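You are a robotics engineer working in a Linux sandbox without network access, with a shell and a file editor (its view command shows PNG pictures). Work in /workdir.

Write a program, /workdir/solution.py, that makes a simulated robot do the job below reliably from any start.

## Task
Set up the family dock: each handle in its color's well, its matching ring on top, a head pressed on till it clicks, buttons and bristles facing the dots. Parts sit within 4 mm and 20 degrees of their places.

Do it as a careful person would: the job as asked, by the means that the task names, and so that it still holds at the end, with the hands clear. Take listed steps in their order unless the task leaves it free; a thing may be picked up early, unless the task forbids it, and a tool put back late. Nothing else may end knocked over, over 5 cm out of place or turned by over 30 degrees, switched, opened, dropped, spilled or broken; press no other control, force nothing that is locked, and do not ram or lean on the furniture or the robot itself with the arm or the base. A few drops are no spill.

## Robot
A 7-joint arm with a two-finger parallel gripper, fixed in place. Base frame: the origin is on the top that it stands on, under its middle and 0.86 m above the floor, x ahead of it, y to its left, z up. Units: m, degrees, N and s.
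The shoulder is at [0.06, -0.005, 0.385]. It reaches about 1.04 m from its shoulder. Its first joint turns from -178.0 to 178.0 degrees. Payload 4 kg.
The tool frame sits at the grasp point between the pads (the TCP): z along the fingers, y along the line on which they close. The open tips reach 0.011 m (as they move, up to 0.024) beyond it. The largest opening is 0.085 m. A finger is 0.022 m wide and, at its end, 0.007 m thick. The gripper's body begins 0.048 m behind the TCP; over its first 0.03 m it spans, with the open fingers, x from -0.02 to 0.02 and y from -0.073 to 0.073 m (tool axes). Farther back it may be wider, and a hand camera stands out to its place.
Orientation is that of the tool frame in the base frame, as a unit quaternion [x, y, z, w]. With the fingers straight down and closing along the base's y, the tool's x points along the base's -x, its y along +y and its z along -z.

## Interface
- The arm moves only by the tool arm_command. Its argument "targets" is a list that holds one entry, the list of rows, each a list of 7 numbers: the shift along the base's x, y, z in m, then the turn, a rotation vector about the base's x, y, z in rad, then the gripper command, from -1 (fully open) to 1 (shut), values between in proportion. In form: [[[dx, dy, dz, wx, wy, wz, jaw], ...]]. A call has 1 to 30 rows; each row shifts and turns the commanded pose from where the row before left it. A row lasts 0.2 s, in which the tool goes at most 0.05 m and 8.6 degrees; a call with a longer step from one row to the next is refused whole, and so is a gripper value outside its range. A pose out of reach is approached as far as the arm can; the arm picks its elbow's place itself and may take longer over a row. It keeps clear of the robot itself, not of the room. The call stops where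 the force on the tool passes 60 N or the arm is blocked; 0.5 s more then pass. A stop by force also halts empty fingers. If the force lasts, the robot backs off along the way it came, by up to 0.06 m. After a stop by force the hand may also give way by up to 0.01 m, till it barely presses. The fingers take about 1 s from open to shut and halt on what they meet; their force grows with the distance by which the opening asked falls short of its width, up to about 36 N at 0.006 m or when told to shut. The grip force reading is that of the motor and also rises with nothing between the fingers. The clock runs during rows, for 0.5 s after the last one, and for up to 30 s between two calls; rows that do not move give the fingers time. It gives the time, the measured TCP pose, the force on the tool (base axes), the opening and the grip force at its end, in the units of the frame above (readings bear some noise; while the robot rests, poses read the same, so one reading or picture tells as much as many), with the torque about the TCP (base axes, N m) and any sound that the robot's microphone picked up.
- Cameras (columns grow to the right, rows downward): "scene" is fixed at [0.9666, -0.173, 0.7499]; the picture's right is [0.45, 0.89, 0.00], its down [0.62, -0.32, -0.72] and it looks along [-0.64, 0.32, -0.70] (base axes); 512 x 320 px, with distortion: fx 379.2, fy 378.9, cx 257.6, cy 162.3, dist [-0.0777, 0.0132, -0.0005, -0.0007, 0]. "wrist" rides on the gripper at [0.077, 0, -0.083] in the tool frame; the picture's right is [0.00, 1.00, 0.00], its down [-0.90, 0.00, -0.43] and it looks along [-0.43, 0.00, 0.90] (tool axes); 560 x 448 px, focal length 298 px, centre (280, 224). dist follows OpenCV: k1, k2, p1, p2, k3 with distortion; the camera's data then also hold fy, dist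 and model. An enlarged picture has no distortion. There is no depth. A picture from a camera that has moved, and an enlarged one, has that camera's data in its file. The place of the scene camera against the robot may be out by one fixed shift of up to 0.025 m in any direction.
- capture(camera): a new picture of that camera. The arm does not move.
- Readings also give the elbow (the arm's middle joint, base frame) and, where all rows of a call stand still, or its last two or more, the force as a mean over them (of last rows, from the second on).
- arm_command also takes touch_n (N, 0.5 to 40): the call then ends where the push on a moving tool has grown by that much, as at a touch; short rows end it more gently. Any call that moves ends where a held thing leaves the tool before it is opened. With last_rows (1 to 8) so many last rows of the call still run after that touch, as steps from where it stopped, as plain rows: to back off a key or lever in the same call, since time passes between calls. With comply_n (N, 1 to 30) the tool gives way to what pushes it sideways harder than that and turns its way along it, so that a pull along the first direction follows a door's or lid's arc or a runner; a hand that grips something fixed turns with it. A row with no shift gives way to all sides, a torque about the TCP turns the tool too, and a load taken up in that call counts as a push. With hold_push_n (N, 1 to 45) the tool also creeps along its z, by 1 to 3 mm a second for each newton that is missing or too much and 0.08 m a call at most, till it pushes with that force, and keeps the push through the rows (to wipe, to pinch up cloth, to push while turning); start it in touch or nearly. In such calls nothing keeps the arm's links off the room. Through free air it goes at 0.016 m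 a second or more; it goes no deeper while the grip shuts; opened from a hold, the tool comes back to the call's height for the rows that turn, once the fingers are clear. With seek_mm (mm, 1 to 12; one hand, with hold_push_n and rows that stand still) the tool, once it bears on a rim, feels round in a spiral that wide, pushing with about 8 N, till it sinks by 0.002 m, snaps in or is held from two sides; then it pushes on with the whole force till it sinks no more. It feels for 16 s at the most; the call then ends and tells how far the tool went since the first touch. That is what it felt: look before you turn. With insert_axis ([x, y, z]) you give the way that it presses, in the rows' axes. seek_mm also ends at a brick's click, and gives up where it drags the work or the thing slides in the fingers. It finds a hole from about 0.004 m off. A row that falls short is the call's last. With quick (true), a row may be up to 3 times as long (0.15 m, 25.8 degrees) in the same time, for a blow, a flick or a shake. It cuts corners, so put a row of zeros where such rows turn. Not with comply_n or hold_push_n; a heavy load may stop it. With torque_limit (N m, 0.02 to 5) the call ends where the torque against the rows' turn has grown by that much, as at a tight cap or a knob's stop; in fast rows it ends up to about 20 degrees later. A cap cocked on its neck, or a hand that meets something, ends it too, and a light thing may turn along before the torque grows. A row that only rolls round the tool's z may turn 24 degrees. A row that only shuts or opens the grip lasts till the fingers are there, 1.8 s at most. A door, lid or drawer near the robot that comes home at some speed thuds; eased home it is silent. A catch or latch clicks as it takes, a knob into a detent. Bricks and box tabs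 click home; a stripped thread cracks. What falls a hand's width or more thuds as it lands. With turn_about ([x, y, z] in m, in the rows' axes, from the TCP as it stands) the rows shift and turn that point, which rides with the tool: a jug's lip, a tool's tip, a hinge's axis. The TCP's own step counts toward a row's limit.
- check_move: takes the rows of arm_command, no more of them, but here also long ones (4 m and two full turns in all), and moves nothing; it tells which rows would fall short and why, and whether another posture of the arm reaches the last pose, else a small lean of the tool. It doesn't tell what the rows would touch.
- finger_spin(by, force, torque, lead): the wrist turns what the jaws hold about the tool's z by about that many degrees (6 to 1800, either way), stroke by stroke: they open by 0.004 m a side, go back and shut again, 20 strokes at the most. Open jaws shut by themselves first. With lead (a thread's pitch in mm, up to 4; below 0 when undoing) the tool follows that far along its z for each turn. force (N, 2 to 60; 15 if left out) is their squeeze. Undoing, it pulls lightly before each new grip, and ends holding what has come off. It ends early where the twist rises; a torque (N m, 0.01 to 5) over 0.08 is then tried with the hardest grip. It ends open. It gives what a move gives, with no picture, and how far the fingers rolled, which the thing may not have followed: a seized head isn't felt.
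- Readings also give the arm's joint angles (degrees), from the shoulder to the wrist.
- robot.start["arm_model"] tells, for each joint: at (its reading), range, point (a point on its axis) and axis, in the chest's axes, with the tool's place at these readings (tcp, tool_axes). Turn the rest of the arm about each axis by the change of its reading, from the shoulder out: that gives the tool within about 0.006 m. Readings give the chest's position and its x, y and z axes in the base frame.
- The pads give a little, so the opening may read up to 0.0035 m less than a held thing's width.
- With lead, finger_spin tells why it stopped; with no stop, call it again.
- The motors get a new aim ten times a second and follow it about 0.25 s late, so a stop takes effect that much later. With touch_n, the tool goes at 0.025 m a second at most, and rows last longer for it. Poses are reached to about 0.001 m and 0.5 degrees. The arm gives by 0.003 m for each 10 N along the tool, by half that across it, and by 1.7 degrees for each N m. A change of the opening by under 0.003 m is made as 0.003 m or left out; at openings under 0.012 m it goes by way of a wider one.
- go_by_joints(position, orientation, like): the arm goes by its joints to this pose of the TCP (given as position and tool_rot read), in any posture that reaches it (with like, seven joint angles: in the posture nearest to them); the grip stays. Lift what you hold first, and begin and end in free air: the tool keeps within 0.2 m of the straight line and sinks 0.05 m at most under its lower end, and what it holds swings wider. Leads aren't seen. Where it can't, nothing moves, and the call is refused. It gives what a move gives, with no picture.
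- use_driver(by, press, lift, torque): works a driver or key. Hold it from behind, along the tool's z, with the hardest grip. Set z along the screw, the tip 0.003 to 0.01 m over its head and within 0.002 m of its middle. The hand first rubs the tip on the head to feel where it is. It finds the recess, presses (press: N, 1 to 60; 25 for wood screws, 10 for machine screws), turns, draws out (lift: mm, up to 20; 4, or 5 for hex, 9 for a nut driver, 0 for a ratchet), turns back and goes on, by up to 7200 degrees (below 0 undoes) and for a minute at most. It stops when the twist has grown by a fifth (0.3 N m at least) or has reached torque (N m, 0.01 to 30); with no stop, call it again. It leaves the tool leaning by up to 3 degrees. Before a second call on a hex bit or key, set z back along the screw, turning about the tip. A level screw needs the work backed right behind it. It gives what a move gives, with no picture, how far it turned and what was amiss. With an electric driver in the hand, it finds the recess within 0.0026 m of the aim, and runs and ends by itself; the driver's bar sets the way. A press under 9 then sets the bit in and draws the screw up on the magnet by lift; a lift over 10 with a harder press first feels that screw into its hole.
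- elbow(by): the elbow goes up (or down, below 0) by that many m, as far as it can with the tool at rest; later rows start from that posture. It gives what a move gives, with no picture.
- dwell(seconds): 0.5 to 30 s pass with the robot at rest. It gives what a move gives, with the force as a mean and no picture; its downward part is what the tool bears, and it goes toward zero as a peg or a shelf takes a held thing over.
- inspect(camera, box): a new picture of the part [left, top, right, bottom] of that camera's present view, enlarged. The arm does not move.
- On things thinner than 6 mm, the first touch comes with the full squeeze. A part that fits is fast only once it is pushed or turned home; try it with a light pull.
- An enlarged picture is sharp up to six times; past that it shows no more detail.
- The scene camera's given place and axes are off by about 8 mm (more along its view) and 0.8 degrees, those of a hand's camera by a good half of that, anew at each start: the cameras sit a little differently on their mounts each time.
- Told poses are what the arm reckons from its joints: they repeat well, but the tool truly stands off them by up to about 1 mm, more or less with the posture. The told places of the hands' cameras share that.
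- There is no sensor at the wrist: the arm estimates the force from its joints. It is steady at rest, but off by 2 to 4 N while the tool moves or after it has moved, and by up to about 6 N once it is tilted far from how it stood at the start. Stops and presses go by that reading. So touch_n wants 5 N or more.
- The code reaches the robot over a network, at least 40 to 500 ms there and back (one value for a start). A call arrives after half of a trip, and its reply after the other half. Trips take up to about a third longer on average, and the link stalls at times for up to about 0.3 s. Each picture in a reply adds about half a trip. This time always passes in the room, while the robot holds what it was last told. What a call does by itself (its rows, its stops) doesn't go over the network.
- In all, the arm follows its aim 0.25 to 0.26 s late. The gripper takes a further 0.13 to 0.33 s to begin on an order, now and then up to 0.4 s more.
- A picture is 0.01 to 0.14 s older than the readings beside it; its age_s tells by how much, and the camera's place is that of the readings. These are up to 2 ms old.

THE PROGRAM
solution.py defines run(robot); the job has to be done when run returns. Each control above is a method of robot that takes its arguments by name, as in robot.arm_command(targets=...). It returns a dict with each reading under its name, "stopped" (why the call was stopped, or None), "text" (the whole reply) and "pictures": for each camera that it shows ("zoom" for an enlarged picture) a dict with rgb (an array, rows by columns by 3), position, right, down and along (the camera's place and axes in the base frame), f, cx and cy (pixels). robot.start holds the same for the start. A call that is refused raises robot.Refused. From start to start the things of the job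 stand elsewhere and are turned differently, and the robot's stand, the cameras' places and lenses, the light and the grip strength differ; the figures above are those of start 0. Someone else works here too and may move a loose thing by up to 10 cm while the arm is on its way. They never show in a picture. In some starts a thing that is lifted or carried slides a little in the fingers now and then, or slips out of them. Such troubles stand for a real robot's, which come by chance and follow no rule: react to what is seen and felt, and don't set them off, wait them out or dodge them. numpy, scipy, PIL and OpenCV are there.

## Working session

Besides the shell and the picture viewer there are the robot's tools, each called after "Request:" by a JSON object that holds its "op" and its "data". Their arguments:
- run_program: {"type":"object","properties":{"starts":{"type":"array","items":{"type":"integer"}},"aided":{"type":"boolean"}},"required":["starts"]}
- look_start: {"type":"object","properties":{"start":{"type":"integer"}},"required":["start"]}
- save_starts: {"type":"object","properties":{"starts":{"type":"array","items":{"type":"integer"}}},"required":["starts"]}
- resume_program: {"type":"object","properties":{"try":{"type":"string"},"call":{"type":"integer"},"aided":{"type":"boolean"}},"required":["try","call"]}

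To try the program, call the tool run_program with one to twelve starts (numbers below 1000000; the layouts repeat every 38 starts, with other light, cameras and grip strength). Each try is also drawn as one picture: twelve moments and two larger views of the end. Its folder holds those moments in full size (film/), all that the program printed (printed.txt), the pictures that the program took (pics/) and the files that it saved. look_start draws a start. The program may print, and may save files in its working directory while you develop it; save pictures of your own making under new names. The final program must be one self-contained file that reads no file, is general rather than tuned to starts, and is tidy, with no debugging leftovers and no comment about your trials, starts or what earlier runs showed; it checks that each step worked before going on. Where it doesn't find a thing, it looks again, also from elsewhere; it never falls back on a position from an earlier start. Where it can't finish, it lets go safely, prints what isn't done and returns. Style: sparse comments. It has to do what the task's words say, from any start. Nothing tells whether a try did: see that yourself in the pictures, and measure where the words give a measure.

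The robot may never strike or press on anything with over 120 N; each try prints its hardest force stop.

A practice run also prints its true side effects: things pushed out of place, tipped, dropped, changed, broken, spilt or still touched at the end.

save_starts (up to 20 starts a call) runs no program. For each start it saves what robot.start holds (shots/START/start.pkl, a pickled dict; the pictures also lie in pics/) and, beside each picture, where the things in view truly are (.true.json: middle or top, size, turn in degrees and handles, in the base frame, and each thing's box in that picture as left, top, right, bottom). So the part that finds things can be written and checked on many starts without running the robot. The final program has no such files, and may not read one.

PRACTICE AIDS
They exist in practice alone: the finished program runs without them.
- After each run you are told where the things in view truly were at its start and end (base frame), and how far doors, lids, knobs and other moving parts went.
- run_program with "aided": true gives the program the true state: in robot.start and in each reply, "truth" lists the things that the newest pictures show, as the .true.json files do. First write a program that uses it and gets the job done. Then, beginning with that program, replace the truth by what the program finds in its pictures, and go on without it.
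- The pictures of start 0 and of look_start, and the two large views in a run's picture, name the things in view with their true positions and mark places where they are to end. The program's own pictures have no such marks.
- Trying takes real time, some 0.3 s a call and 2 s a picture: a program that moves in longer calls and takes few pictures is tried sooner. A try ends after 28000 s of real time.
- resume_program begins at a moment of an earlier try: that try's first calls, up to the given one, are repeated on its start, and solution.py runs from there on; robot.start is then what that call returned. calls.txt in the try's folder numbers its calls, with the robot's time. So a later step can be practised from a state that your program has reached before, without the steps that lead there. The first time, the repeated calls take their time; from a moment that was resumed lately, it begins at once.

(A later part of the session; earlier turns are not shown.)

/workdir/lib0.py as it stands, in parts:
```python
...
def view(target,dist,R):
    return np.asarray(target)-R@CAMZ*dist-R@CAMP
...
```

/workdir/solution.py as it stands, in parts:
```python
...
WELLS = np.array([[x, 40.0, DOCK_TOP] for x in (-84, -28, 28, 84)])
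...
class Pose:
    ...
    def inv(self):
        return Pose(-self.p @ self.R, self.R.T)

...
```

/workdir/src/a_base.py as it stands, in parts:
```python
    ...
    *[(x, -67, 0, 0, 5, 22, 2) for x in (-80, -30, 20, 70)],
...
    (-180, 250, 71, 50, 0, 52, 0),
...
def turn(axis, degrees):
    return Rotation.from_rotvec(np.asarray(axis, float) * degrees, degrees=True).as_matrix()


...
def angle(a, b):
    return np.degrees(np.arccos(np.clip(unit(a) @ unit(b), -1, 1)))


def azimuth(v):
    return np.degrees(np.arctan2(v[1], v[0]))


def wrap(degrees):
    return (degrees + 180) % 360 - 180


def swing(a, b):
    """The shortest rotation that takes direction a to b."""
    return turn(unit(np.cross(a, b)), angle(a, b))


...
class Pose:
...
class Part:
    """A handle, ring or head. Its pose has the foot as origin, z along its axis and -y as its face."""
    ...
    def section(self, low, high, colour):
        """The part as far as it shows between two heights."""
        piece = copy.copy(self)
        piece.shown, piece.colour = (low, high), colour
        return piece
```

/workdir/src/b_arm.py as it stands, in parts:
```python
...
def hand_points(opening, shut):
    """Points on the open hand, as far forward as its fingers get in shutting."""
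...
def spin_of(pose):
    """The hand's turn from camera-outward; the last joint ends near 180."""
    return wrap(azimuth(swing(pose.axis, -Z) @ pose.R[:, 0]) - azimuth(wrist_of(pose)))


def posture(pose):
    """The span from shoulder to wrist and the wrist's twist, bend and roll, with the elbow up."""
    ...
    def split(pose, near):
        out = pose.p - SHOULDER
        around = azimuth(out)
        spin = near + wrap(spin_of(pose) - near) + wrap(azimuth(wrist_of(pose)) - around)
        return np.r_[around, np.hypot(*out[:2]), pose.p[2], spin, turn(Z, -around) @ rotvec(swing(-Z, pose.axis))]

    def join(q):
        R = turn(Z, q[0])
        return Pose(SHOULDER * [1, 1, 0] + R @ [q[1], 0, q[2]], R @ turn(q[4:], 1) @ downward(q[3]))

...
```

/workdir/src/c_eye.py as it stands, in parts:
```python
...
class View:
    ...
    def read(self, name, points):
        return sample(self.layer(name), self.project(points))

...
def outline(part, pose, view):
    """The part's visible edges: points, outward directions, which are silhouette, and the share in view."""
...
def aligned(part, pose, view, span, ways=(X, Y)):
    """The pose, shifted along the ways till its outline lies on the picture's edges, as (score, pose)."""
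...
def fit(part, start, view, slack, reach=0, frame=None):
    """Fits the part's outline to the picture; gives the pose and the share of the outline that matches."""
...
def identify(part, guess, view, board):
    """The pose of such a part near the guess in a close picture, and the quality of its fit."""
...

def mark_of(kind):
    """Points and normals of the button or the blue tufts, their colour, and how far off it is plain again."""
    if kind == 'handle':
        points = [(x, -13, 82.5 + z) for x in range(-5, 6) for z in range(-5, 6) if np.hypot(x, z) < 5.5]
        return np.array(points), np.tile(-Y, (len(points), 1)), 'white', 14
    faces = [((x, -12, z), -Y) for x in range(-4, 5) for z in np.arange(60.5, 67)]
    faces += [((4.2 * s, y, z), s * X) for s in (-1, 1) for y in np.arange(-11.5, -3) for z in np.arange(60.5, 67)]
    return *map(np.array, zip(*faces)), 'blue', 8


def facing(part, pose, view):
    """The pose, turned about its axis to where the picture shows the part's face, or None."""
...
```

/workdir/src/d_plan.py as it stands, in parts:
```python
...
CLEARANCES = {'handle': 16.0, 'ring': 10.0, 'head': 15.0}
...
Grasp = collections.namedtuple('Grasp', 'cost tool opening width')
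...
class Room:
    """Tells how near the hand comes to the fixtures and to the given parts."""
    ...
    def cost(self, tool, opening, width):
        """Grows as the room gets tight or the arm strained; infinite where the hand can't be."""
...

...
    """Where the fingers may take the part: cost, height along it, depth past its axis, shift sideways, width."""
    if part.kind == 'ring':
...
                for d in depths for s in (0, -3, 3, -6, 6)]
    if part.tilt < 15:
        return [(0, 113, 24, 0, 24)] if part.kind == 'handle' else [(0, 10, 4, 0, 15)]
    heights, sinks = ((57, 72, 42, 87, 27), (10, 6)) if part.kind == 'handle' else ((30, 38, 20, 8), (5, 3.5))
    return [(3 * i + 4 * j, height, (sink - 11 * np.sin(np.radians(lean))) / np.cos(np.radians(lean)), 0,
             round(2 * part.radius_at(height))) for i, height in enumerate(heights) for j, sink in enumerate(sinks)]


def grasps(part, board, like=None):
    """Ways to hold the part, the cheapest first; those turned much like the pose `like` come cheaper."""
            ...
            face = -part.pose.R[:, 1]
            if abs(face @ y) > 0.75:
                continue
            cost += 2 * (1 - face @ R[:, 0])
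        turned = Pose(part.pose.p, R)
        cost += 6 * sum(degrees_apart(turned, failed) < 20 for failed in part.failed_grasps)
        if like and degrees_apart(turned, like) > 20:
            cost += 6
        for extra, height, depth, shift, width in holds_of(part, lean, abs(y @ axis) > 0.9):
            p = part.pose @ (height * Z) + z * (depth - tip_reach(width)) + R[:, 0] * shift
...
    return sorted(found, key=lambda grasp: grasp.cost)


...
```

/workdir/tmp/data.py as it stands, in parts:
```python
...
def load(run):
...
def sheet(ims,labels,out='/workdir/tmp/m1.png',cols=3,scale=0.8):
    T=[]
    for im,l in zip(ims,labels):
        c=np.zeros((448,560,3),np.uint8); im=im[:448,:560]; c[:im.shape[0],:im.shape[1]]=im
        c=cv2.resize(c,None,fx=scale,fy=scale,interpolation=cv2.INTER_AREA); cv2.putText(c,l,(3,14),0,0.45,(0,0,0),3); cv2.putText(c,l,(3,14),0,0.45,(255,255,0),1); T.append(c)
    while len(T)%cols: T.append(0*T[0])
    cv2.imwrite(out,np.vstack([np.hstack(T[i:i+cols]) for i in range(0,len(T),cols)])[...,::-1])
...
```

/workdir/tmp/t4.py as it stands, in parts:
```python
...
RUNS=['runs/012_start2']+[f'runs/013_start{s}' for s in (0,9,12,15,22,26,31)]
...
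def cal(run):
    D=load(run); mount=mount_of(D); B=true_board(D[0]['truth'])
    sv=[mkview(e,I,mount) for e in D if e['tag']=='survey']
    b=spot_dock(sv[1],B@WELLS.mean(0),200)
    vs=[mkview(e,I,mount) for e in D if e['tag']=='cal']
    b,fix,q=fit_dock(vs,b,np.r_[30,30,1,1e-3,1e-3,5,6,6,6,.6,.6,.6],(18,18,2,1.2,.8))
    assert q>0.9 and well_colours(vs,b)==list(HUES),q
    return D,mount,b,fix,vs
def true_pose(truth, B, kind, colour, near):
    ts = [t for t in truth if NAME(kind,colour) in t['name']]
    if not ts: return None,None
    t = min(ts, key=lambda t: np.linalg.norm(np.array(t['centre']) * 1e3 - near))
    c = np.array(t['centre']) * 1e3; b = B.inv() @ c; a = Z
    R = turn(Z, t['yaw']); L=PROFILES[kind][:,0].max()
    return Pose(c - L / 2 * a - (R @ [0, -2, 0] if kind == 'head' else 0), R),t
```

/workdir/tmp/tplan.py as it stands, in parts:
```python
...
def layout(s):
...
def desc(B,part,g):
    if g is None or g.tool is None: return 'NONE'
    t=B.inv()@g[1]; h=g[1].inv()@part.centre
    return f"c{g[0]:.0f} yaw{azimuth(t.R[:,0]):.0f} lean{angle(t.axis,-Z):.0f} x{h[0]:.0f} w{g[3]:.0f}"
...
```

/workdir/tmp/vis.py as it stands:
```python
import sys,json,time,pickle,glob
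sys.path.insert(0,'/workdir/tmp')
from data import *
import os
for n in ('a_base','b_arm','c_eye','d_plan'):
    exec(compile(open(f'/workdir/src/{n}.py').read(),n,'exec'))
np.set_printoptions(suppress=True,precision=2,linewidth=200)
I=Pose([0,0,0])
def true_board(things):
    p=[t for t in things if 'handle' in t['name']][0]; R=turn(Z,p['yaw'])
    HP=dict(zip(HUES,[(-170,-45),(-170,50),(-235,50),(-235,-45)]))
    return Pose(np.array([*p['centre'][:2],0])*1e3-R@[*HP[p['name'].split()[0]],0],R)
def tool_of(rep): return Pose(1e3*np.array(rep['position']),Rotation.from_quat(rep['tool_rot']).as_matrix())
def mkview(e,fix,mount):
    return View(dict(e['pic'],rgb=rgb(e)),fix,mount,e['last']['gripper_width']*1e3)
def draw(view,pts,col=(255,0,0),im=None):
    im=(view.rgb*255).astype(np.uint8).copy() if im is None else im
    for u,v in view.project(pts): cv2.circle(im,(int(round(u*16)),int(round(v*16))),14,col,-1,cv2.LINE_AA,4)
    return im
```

View /workdir/tmp/m1.png

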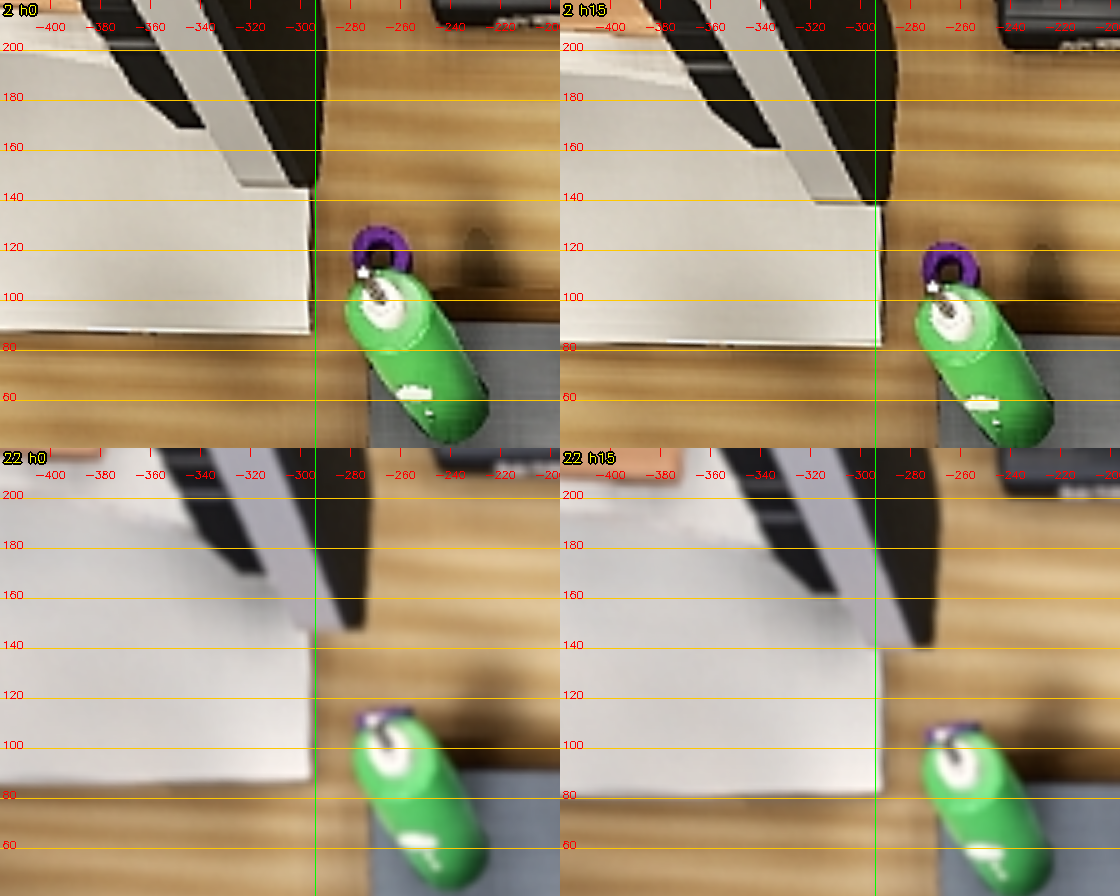

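```bash
cd /workdir && python3 - <<'E'
p='src/a_base.py'; s=open(p).read()
s=s.replace("(-390, 200, 101, 120, 0, 20, 0),","(-390, 200, 96, 115, 0, 15, 2),").replace("(-390, 250, 101, 120, 0, 93, 0),","(-390, 250, 96, 115, 0, 90, 0),")
open(p,'w').write(s)
p='src/d_plan.py'; s=open(p).read()
s=s.replace("depths = (2.7, 1.7, 0.7, -0.3) if part.tilt < 15 else (7, 5, 3)","depths = (2.7, 1.7, 0.7, -0.3) if part.tilt < 15 else (7, 5, 3) if not flatwise else (3, -1, -3)")
s=s.replace("return [(1.5 * (depths[0] - d) + 0.7 * abs(s), 4, d, s, 22) for d in depths for s in (0, -3, 3, -6, 6)]",
"return [(1.5 * (depths[0] - d) + 0.7 * abs(s) + 25 * flatwise, 4, d, s, 8 if flatwise else 22)\n                for d in depths for s in (0, -3, 3, -6, 6)]")
s=s.replace("def holds_of(part, lean):","def holds_of(part, lean, flatwise):")
s=s.replace("""holds_of(part, lean):
            width = 8 if abs(y @ axis) > 0.9 else width
""","""holds_of(part, lean, abs(y @ axis) > 0.9):
""")
s=s.replace("""            found.append(Grasp(cost + extra, Pose(p, R), width + CLEARANCES[part.kind], width))""",
"""            found += [Grasp(cost + extra + tight, Pose(p, R), width + share * CLEARANCES[part.kind], width)
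                      for tight, share in ((0, 1), (9, 0.5))]""")
open(p,'w').write(s)
E
(python3 tmp/tplan.py $(seq 0 18) > tmp/o1.txt 2>&1 &); python3 tmp/tplan.py $(seq 19 37) > tmp/o2.txt 2>&1; sleep 25; cat tmp/o1.txt tmp/o2.txt | grep 'late NONE\|late c[3-9][0-9]\|^2 \|^8 \|^9 \|^22 \|Error\|Trace'
```

```text
0 purple ring [ -89. -106.   11.] 53 | direct NONE | late c30 yaw90 lean8 x6 w22 | early c30 yaw90 lean8 x6 w22
1 pink ring [ -25.8 -105.8   11. ] 53 | direct NONE | late c30 yaw90 lean8 x6 w22 | early c30 yaw90 lean8 x6 w22
2 handles ['purple c12 yaw45 lean8 x5 w24']
2 green ring [ 54. 111.   4.] 0 | direct c20 yaw90 lean0 x-3 w22 | late c20 yaw90 lean0 x-3 w22 | early c11 yaw-90 lean0 x3 w22
2 purple ring [-266.  114.    4.] 0 | direct c31 yaw90 lean8 x0 w22 | late c30 yaw90 lean8 x0 w22 | early NONE
8 handles ['purple c8 yaw-45 lean0 x0 w24']
8 purple ring [-121.  -28.   16.] 0 | direct c25 yaw180 lean0 x0 w22 | late c26 yaw180 lean0 x0 w22 | early c38 yaw-0 lean15 x3 w22
9 pink ring [-220.2 -109.3   10. ] 90 | direct NONE | late NONE | early NONE
9 blue ring [287.5   8.    4. ] 0 | direct c19 yaw-0 lean15 x-6 w22 | late c17 yaw-0 lean15 x-6 w22 | early c17 yaw-0 lean15 x-6 w22
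9 heads ['c9 yaw45 lean8 x4 w15'] 4.2
11 green ring [-218. -106.   11.] 53 | direct NONE | late c32 yaw90 lean22 x6 w22 | early NONE
22 handles ['purple c8 yaw-45 lean0 x0 w24']
22 purple ring [-263.  106.   11.] 63 | direct NONE | late c26 yaw-83 lean13 x6 w22 | early NONE
26 purple ring [-224. -106.   11.] 51 | direct NONE | late c31 yaw90 lean22 x6 w22 | early NONE
28 green ring [-204. -106.   11.] 61 | direct NONE | late c31 yaw90 lean22 x6 w22 | early NONE
29 green ring [-34. 127.   4.] 0 | direct NONE | late NONE | early c27 yaw90 lean8 x6 w22
31 pink ring [-128.  106.   11.] 52 | direct NONE | late c30 yaw90 lean0 x-6 w22 | early c30 yaw90 lean8 x-6 w22
32 pink ring [-208. -105.   12.] 58 | direct NONE | late c33 yaw-100 lean15 x-6 w22 | early c33 yaw-100 lean15 x-6 w22
32 green ring [101. 113.   4.] 0 | direct NONE | late NONE | early c9 yaw-90 lean0 x0 w22
```

```bash
cd /workdir && python3 tmp/data.py runs/013_start9 3 0.9 5 104 110 111 0 && python3 -c "
import pickle;s=pickle.load(open('shots/9/start.pkl','rb'));print([k for k in s]);print(s['arm_model'])"
```

```text
['stopped', 'text', 'time_s', 'position', 'tool_rot', 'wrist_force', 'torque', 'gripper_width', 'grasp_force', 'joint angles', 'elbow', 'chest position', 'chest axes', 'pictures', 'arm_model']
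{'at': [93.06, 25.21, -6.84, 91.12, 3.28, 63.93, 79.28], 'range': [[-175.0, 175.0], [-126.0, 126.0], [-175.0, 175.0], [2.0, 145.0], [-175.0, 175.0], [-117.0, 117.0], [-175.0, 175.0]], 'point': [[0.06, 0.0, -0.1283], [0.0654, 0.0003, 0.0], [0.067, 0.0901, 0.1904], [0.0559, 0.1786, 0.381], [0.015, 0.3614, 0.2896], [-0.0028, 0.4549, 0.2429], [-0.0029, 0.4547, 0.0755]], 'axis': [[0.0, 0.0, 1.0], [-0.9986, -0.0533, 0.0], [0.0227, -0.4253, -0.9048], [-0.9857, -0.1605, 0.0507], [0.1663, -0.8822, 0.4404], [-0.9826, -0.1855, -0.0006], [-0.0008, 0.0009, 1.0]], 'slides': [False, False, False, False, False, False, False], 'tcp': [-0.0028, 0.4545, -0.0666], 'tool_axes': [[-1.0, 0.0006, -0.0008], [0.0006, 1.0, -0.0009], [0.0008, -0.0009, -1.0]]}
```

View /workdir/tmp/m1.png

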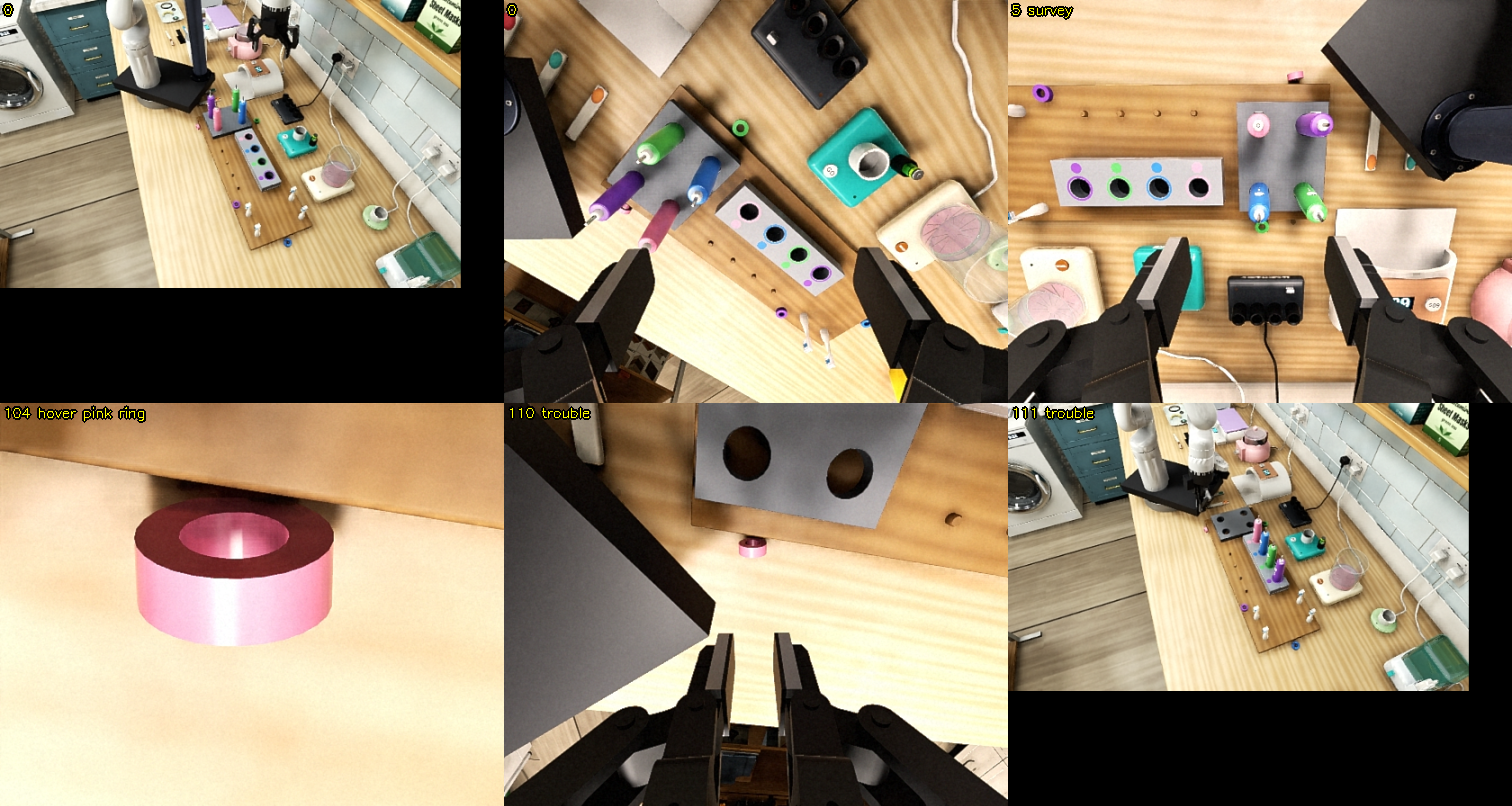

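```bash
cd /workdir && python3 - <<'E'
p='src/d_plan.py'; s=open(p).read()
s=s.replace("else (3, -1, -3)","else (0, -3, -5, -7)")
open(p,'w').write(s)
E
cat > tmp/tp3.py <<'E'
exec(open('/workdir/tmp/tplan.py').read().split("if __name__")[0])
L=pickle.load(open('runs/013_start9/log.pkl','rb'))
lo,hi=np.array([-85,-125,0]),np.array([125,212,100])
def dist(t,o,w):
    P=t@hand_points(o,w); d=np.linalg.norm(np.maximum(np.maximum(lo-P,P-hi),0),axis=1); return d.min().round(1),hand_points(o,w)[d.argmin()]
for n,name,tag,kw,d in L:
    if n in (103,105,106,118): t=tool_of(d); print(n,t.p,t.R[:,0],t.axis,dist(t,18,18))
B,parts=layout(9); p=[q for q in parts[8:] if q.colour=='pink'][0]
for tw in (0,10):
    a=turn(Z,tw)@-Y; c=B.inv()@p.centre; p.pose=B@Pose(c-4*a,swing(Z,a))
    for i,h in enumerate(parts[:4]): h.pose=B@Pose([*WELLS[i][:2],22])
    r=Room(B,[q for q in parts if q is not p]); st=strain; strain=lambda t:0
    G=[(g.cost+r.cost(*g[1:]),g) for g in grasps(p,B)]; G=sorted([g for g in G if g[0]<np.inf],key=lambda g:g[0]); strain=st
    seen=set(); print(len(G))
    for c,g in G:
        k=tuple(g.tool.R.round(2).ravel())
        if k in seen: continue
        seen.add(k)
        if len(seen)<12: print('  ',round(c),desc(B,p,g),g.opening,np.round(posture(g.tool)),round(spin_of(g.tool)),dist(*g[1:])[0],g.tool.inv()@p.centre)
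E
python3 tmp/tp3.py
```

```text
103 [125.9 241.8 107. ] [-0.8  0.6 -0.1] [ 0.1 -0.1 -1. ] (np.float64(4.0), array([-11.5, -22. ,  16.4]))
105 [125.9 242.1  84.9] [-0.8  0.6 -0.1] [ 0.1 -0.1 -1. ] (np.float64(0.0), array([-14.5, -42. ,  -9.6]))
106 [125.8 242.3  85.3] [-0.8  0.6 -0.1] [ 0.1 -0.1 -1. ] (np.float64(0.0), array([-14.5, -42. ,  -9.6]))
118 [124.8 242.1  85.7] [-0.8  0.6 -0.1] [ 0.1 -0.1 -1. ] (np.float64(0.0), array([-14.5, -42. ,  -9.6]))
76
   35 c35 yaw-0 lean8 x0 w8 18.0 [294. -64.   4.  38.] -26 7.2 [ 0.   0.  29.5]
   35 c35 yaw180 lean8 x0 w8 18.0 [ 294.  -64.    4. -142.] 154 7.2 [ 0.   0.  29.5]
   37 c37 yaw-0 lean0 x-6 w8 18.0 [260.  -0. -12. -30.] -30 7.4 [-6.   0.  29.5]
   37 c37 yaw180 lean0 x6 w8 18.0 [260.  -0. -12. 150.] 150 7.4 [ 6.   0.  29.5]
   40 c40 yaw-0 lean15 x0 w8 18.0 [334. -21.  16.  -2.] -23 13.6 [ 0.   0.  31.5]
   40 c40 yaw180 lean15 x-0 w8 18.0 [334. -21.  16. 178.] 157 13.6 [-0.   0.  31.5]
   44 c44 yaw-0 lean22 x3 w8 18.0 [370. -17.  27.  -4.] -21 13.2 [ 3.  -0.  31.5]
   44 c44 yaw180 lean22 x-3 w8 18.0 [370. -17.  27. 176.] 159 13.2 [-3.   0.  31.5]
   49 c49 yaw-0 lean30 x6 w8 18.0 [410. -15.  39.  -5.] -19 12.5 [ 6.  -0.  31.5]
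   49 c49 yaw180 lean30 x-6 w8 18.0 [410. -15.  39. 175.] 161 12.5 [-6.   0.  31.5]
96
   37 c37 yaw10 lean8 x3 w8 18.0 [294. -48.   3.  30.] -18 8.2 [ 3.   0.  29.5]
   37 c37 yaw-170 lean8 x-3 w8 18.0 [ 294.  -48.    3. -150.] 162 8.2 [-3.  -0.  29.5]
   38 c35 yaw10 lean0 x-3 w8 18.0 [257.  -0. -12. -20.] -20 8.2 [-3.   0.  29.5]
   38 c35 yaw-170 lean0 x3 w8 18.0 [257.  -0. -12. 160.] 160 8.2 [ 3.   0.  29.5]
   41 c41 yaw10 lean15 x6 w8 18.0 [333. -15.  16.  -1.] -16 10.5 [ 6.   0.  29.5]
   41 c41 yaw-170 lean15 x-6 w8 18.0 [333. -15.  16. 179.] 164 10.5 [-6.  -0.  29.5]
   47 c44 yaw10 lean22 x3 w8 18.0 [376. -11.  29.  -3.] -14 15.1 [ 3.   0.  31.5]
   47 c44 yaw-170 lean22 x-3 w8 18.0 [376. -11.  29. 177.] 166 15.1 [-3.  -0.  31.5]
   52 c49 yaw10 lean30 x6 w8 18.0 [418.  -9.  41.  -4.] -12 14.3 [ 6.   0.  31.5]
   52 c49 yaw-170 lean30 x-6 w8 18.0 [418.  -9.  41. 176.] 168 14.3 [-6.  -0.  31.5]
```

```bash
cd /workdir && python3 - <<'E'
p='src/c_eye.py'; s=open(p).read()
s=s.replace('''def mark_of(kind):''','''def in_hand(part, hold, view):
    """The held part's pose in the tool's frame after it may have slid, and the quality of the fit."""
    tool, pose = view.tool, view.tool @ hold
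    shown, way, span, slack = {
        'handle': (part, pose.axis, 24, (0.6, 0.4, 2, 0.4, 0.8, 0.4)),
        'ring': (part, tool.R[:, 0], 6, (2, 0.5, 2, 3, 8, 8)),
        'head': (part.section(0, 14, 'white'), pose.axis, 10, (0.3, 0.3, 2, 0.3, 0.3, 0.3))}[part.kind]
    pose = aligned(shown, pose, view, span, [way])[1]
    pose, quality = fit(shown, pose, view, np.array(slack), frame=tool + 15 * tool.axis)
    return tool.inv() @ pose, quality


def mark_of(kind):''')
open(p,'w').write(s)
E
cat > tmp/t17.py <<'E'
exec(open('/workdir/tmp/t4.py').read())
ims=[];labs=[]; kind=sys.argv[1]; slide=float(sys.argv[2])
for run in RUNS:
    D,mount,B,fix,vs=cal(run); out=[]; L=pickle.load(open(run+'/log.pkl','rb'))
    for k,e in enumerate(D):
        w=e['tag'].split()
        if len(w)==3 and w[0]=='held' and w[2]==kind:
            h=[x for x in D[:k] if x['tag']=='hover '+w[1]+' '+w[2]][-1]
            g=[d for n,name,tag,kw,d in L if h['n']<n<e['n'] and name=='arm_command' and kw['targets'][0][0][6]==1][0]
            tool=tool_of(g); hv=mkview(h,fix,mount); tp,t=true_pose(h['truth'],B,w[2],w[1],tool.p); part=Part(w[2],w[1],tp)
            p,q=identify(part,tp,hv,B)
            if kind!='ring': p=facing(part,p,hv) or p
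            hold=tool.inv()@p; v=mkview(e,fix,mount)
            m,q=in_hand(part,hold+slide*hold.axis,v)
            tp,t=true_pose(e['truth'],B,w[2],w[1],v.tool.p); c=part.length/2*Z; tc=v.tool.inv()@(tp@c)
            s=f"q{q:.2f} d{m.p-hold.p} a{angle(m.axis,hold.axis):.1f} e{m@c-tc}"
            if kind=='head':
                f=facing(part,v.tool@m,v); s+=f" y{wrap(azimuth(f.R[:,0])-t['yaw']):.0f}" if f else ' y-'
            np.set_printoptions(precision=1); out.append(s)
            ims.append(draw(v,outline(part,v.tool@m,v)[0][::2])); labs.append(run[-3:]+' '+s)
    print(run[-3:],' | '.join(out))
sheet(ims[::3][:10],labs[::3][:10],cols=5,scale=0.7,out=f'/workdir/tmp/m_{kind}.png')
E
for k in handle ring head; do echo $k; python3 tmp/t17.py $k $([ $k = ring ] && echo 0 || echo 5); done
```

```text
handle
rt2 q0.89 d[-0.11 -0.28 -0.03] a0.5 e[-0.28  0.19 -1.14] | q0.79 d[-0.3 -0.1 -0.1] a0.4 e[ 0.8  0.2 -0.6] | q0.81 d[ 0.  -0.2  0.1] a0.3 e[ 0.4 -0.3 -0.1] | q0.65 d[-0.7 -0.1  0.3] a0.4 e[-0.6  0.9 -0.6]
rt0 q0.81 d[-0.8 -0.1 -0.4] a0.4 e[-0.  -0.1  0.8] | q0.51 d[-0.9 -0.   1.4] a0.2 e[-0.5 -0.2  1.8] | q0.84 d[-0.5 -0.1 -0.2] a0.6 e[ 0.1 -0.5  1. ] | q0.94 d[-0.7 -0.4  0.2] a0.5 e[-0.  -0.6  1.3]
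rt9 q0.88 d[-0.3 -0.4  1.4] a0.4 e[ 0.2  0.8 -0.2] | q0.83 d[-0.4  0.4 -0.4] a0.4 e[-0.4  0.7 -0.9] | q0.55 d[-0.9  0.3  1.7] a0.2 e[-0.6 -0.5  1.2] | q0.55 d[-0.2  0.4 -0.5] a0.2 e[ 0.4  0.7 -0.7]
t12 q0.78 d[ 0.3 -0.2  2. ] a0.2 e[-0.3 -0.4 -0.2]
t15 q0.81 d[-0.7  0.1 -1.2] a0.5 e[ 0.4  0.3 -1.3] | q0.85 d[-0.5  0.1 -0.9] a0.4 e[ 0.1  0.1 -1.9] | q0.89 d[-0.7  0.1 -1. ] a0.5 e[ 1.2  0.6 -2.3] | q0.86 d[-0.6 -0.  -0.8] a0.4 e[ 0.2  0.8 -1.4]
t22 q0.76 d[-0.7  0.6  0. ] a0.4 e[ 0.8 -0.5  0.1] | q0.63 d[-1.   0.6 -0.5] a0.7 e[ 1.9 -0.8 -0.1] | q0.54 d[-0.9  0.4  0.2] a0.4 e[ 1.4 -0.5  0.3] | q0.59 d[-0.9  0.4 -0.3] a0.6 e[ 1.7 -0.5 -0. ]
t26 q0.81 d[-0.3  0.2 -0.2] a0.5 e[0.1 0.2 0.4] | q0.66 d[-0.8  0.2 -0.2] a0.6 e[-0.3  0.2  0.2] | q0.66 d[-0.5 -0.1 -0.3] a0.6 e[-1.2 -0.4 -0.5] | q0.55 d[0.1 0.1 0.1] a0.3 e[-0.5 -0.2  0.3]
t31 q0.88 d[-1.1 -0.1 -0. ] a0.5 e[0.2 0.2 0. ] | q0.89 d[-0.8 -0.1  0.3] a0.6 e[0.2 0.5 0. ] | q0.43 d[-0.3 -0.  -1.5] a0.3 e[ 1.2 -0.6 -1.4]
ring
rt2 q0.96 d[ 0.07  0.27 -1.52] a0.1 e[ 0.39 -0.45 -0.12] | q0.95 d[ 0.3 -0.1  0. ] a0.2 e[ 0.5 -0.4 -0.8] | q0.96 d[ 0.6 -0.2  0.2] a0.3 e[ 0.9  0.6 -0.2] | q0.22 d[-0.9  0.2  3.1] a3.8 e[ 0.8 -4.6  1.8]
rt0 q0.96 d[-0.2 -0.4  0.2] a0.3 e[-0.3  0.1  0.9] | q0.96 d[ 0.2 -0.5  0.1] a0.2 e[0.2 0.4 0.7] | q0.94 d[ 0.1  0.3 -0.1] a0.3 e[0.5 0.2 0.5] | q0.94 d[ 0.6 -0.3  0.1] a0.3 e[-0.4  0.1  0.7]
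rt9 q0.99 d[ 0.4  0.  -0.1] a0.3 e[0.5 0.1 0.1] | q0.96 d[ 0.4  0.3 -0.1] a0.3 e[ 0.2  0.6 -0.5] | q0.99 d[ 0.4  0.  -0.2] a0.3 e[ 0.5  0.7 -0.7]
t12 
t15 q0.95 d[-0.4  0.3 -0.1] a0.2 e[-0.7  0.2 -0.8] | q0.97 d[ 0.2 -0.  -0.5] a0.1 e[ 0.   0.8 -0.9] | q0.99 d[ 0.3  0.5 -0.3] a0.1 e[-0.5  0.4 -1. ]
t22 q0.94 d[-0.  -0.7  0.3] a0.2 e[ 0.9 -0.7  0.5] | q0.92 d[-0.2 -0.9  0.3] a0.3 e[ 1.  -0.6  0.7]
t26 q0.98 d[-0.2  0.7  0.2] a0.2 e[-0.8  0.3  0.5] | q0.96 d[-0.3  0.5  0.2] a0.1 e[-0.  -0.   0.5] | q0.98 d[ 0.1  0.6 -0.1] a0.3 e[-0.6  0.2 -0.1] | q0.97 d[ 0.3 -0.   0. ] a0.3 e[-0.2 -0.3  0.1]
t31 q0.92 d[ 0.4 -0.9  0.4] a0.2 e[0.5 0.2 0.5] | q0.94 d[-0.6  0.8 -0. ] a0.2 e[ 0.4 -0.   0.2] | q0.88 d[-0.2 -0.4  0.8] a0.2 e[-0.2 -0.2  1. ]
head
rt2 q0.96 d[0.14 0.48 0.28] a0.1 e[ 0.75  0.94 -0.24] y2 | q0.96 d[0.  0.5 0.1] a0.2 e[ 0.8  1.2 -0.2] y4 | q0.89 d[-0.1  0.6  0.2] a0.2 e[0.7 0.9 0.4] y-8 | q1.00 d[-0.1 -0.4 -0.3] a0.1 e[ 0.2 -0.4  1.1] y-6
rt0 q1.00 d[0.2 0.3 0.4] a0.1 e[-0.   1.6  1.4] y3 | q0.95 d[-0.  -0.4  1.7] a0.2 e[0.3 1.7 2.3] y-10 | q0.99 d[-0.3 -0.5  1.2] a0.1 e[-0.6  1.6  1.9] y-12 | q0.95 d[-0.2 -0.5  1.4] a0.1 e[-0.1  0.8  2.8] y-7
rt9 q1.00 d[ 0.1 -0.4 -0.1] a0.1 e[0.  1.5 0.7] y8 | q0.98 d[0.1 0.5 0.2] a0.4 e[0.1 1.4 0.4] y8 | q0.92 d[0.1 0.5 0.5] a0.0 e[-0.2  1.1  0.2] y-2 | q0.97 d[ 0.2  0.3 -0.4] a0.6 e[-0.3  1.8 -0.5] y-18
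t12 
t15 q0.99 d[-0.  -0.3 -0.8] a0.2 e[ 0.3  1.7 -0.8] y11 | q0.99 d[ 0.  -0.2 -0.7] a0.1 e[ 0.1  2.6 -1.2] y9 | q1.00 d[-0.1  0.  -0.5] a0.1 e[ 0.4  0.4 -1.5] y-2 | q1.00 d[-0.3  0.4 -0.6] a0.1 e[ 1.2  0.7 -1.6] y8
t22 q0.96 d[0.1 1.  0.5] a0.3 e[1.  0.  0.6] y3 | q0.96 d[-0.2  0.3 -0.1] a0.2 e[1.1 0.2 0.7] y6 | q1.00 d[-0.1  1.2  0.9] a0.2 e[ 0.9 -0.2  0.9] y3 | q0.98 d[ 0.3 -0.2 -1. ] a0.6 e[ 1.2  2.3 -0.3] y-16
t26 q1.00 d[0.1 0.5 0.3] a0.2 e[-0.8  1.   1. ] y-2 | q1.00 d[0.1 0.5 0.5] a0.1 e[-0.8  1.7  1. ] y9 | q1.00 d[0.1 0.  0.7] a0.0 e[-0.9  0.7 -0. ] y3 | q0.96 d[ 0.3  0.6 -1. ] a0.4 e[-0.   1.1 -0.7] y-13
t31 q0.97 d[-0.   0.3  0.4] a0.0 e[0.2 1.9 0.3] y10 | q0.91 d[-0.   0.4  0.3] a0.2 e[0.6 1.2 0.2] y3 | q0.95 d[-0.1  0.5  0.1] a0.1 e[ 0.6  0.5 -0. ] y-2
```

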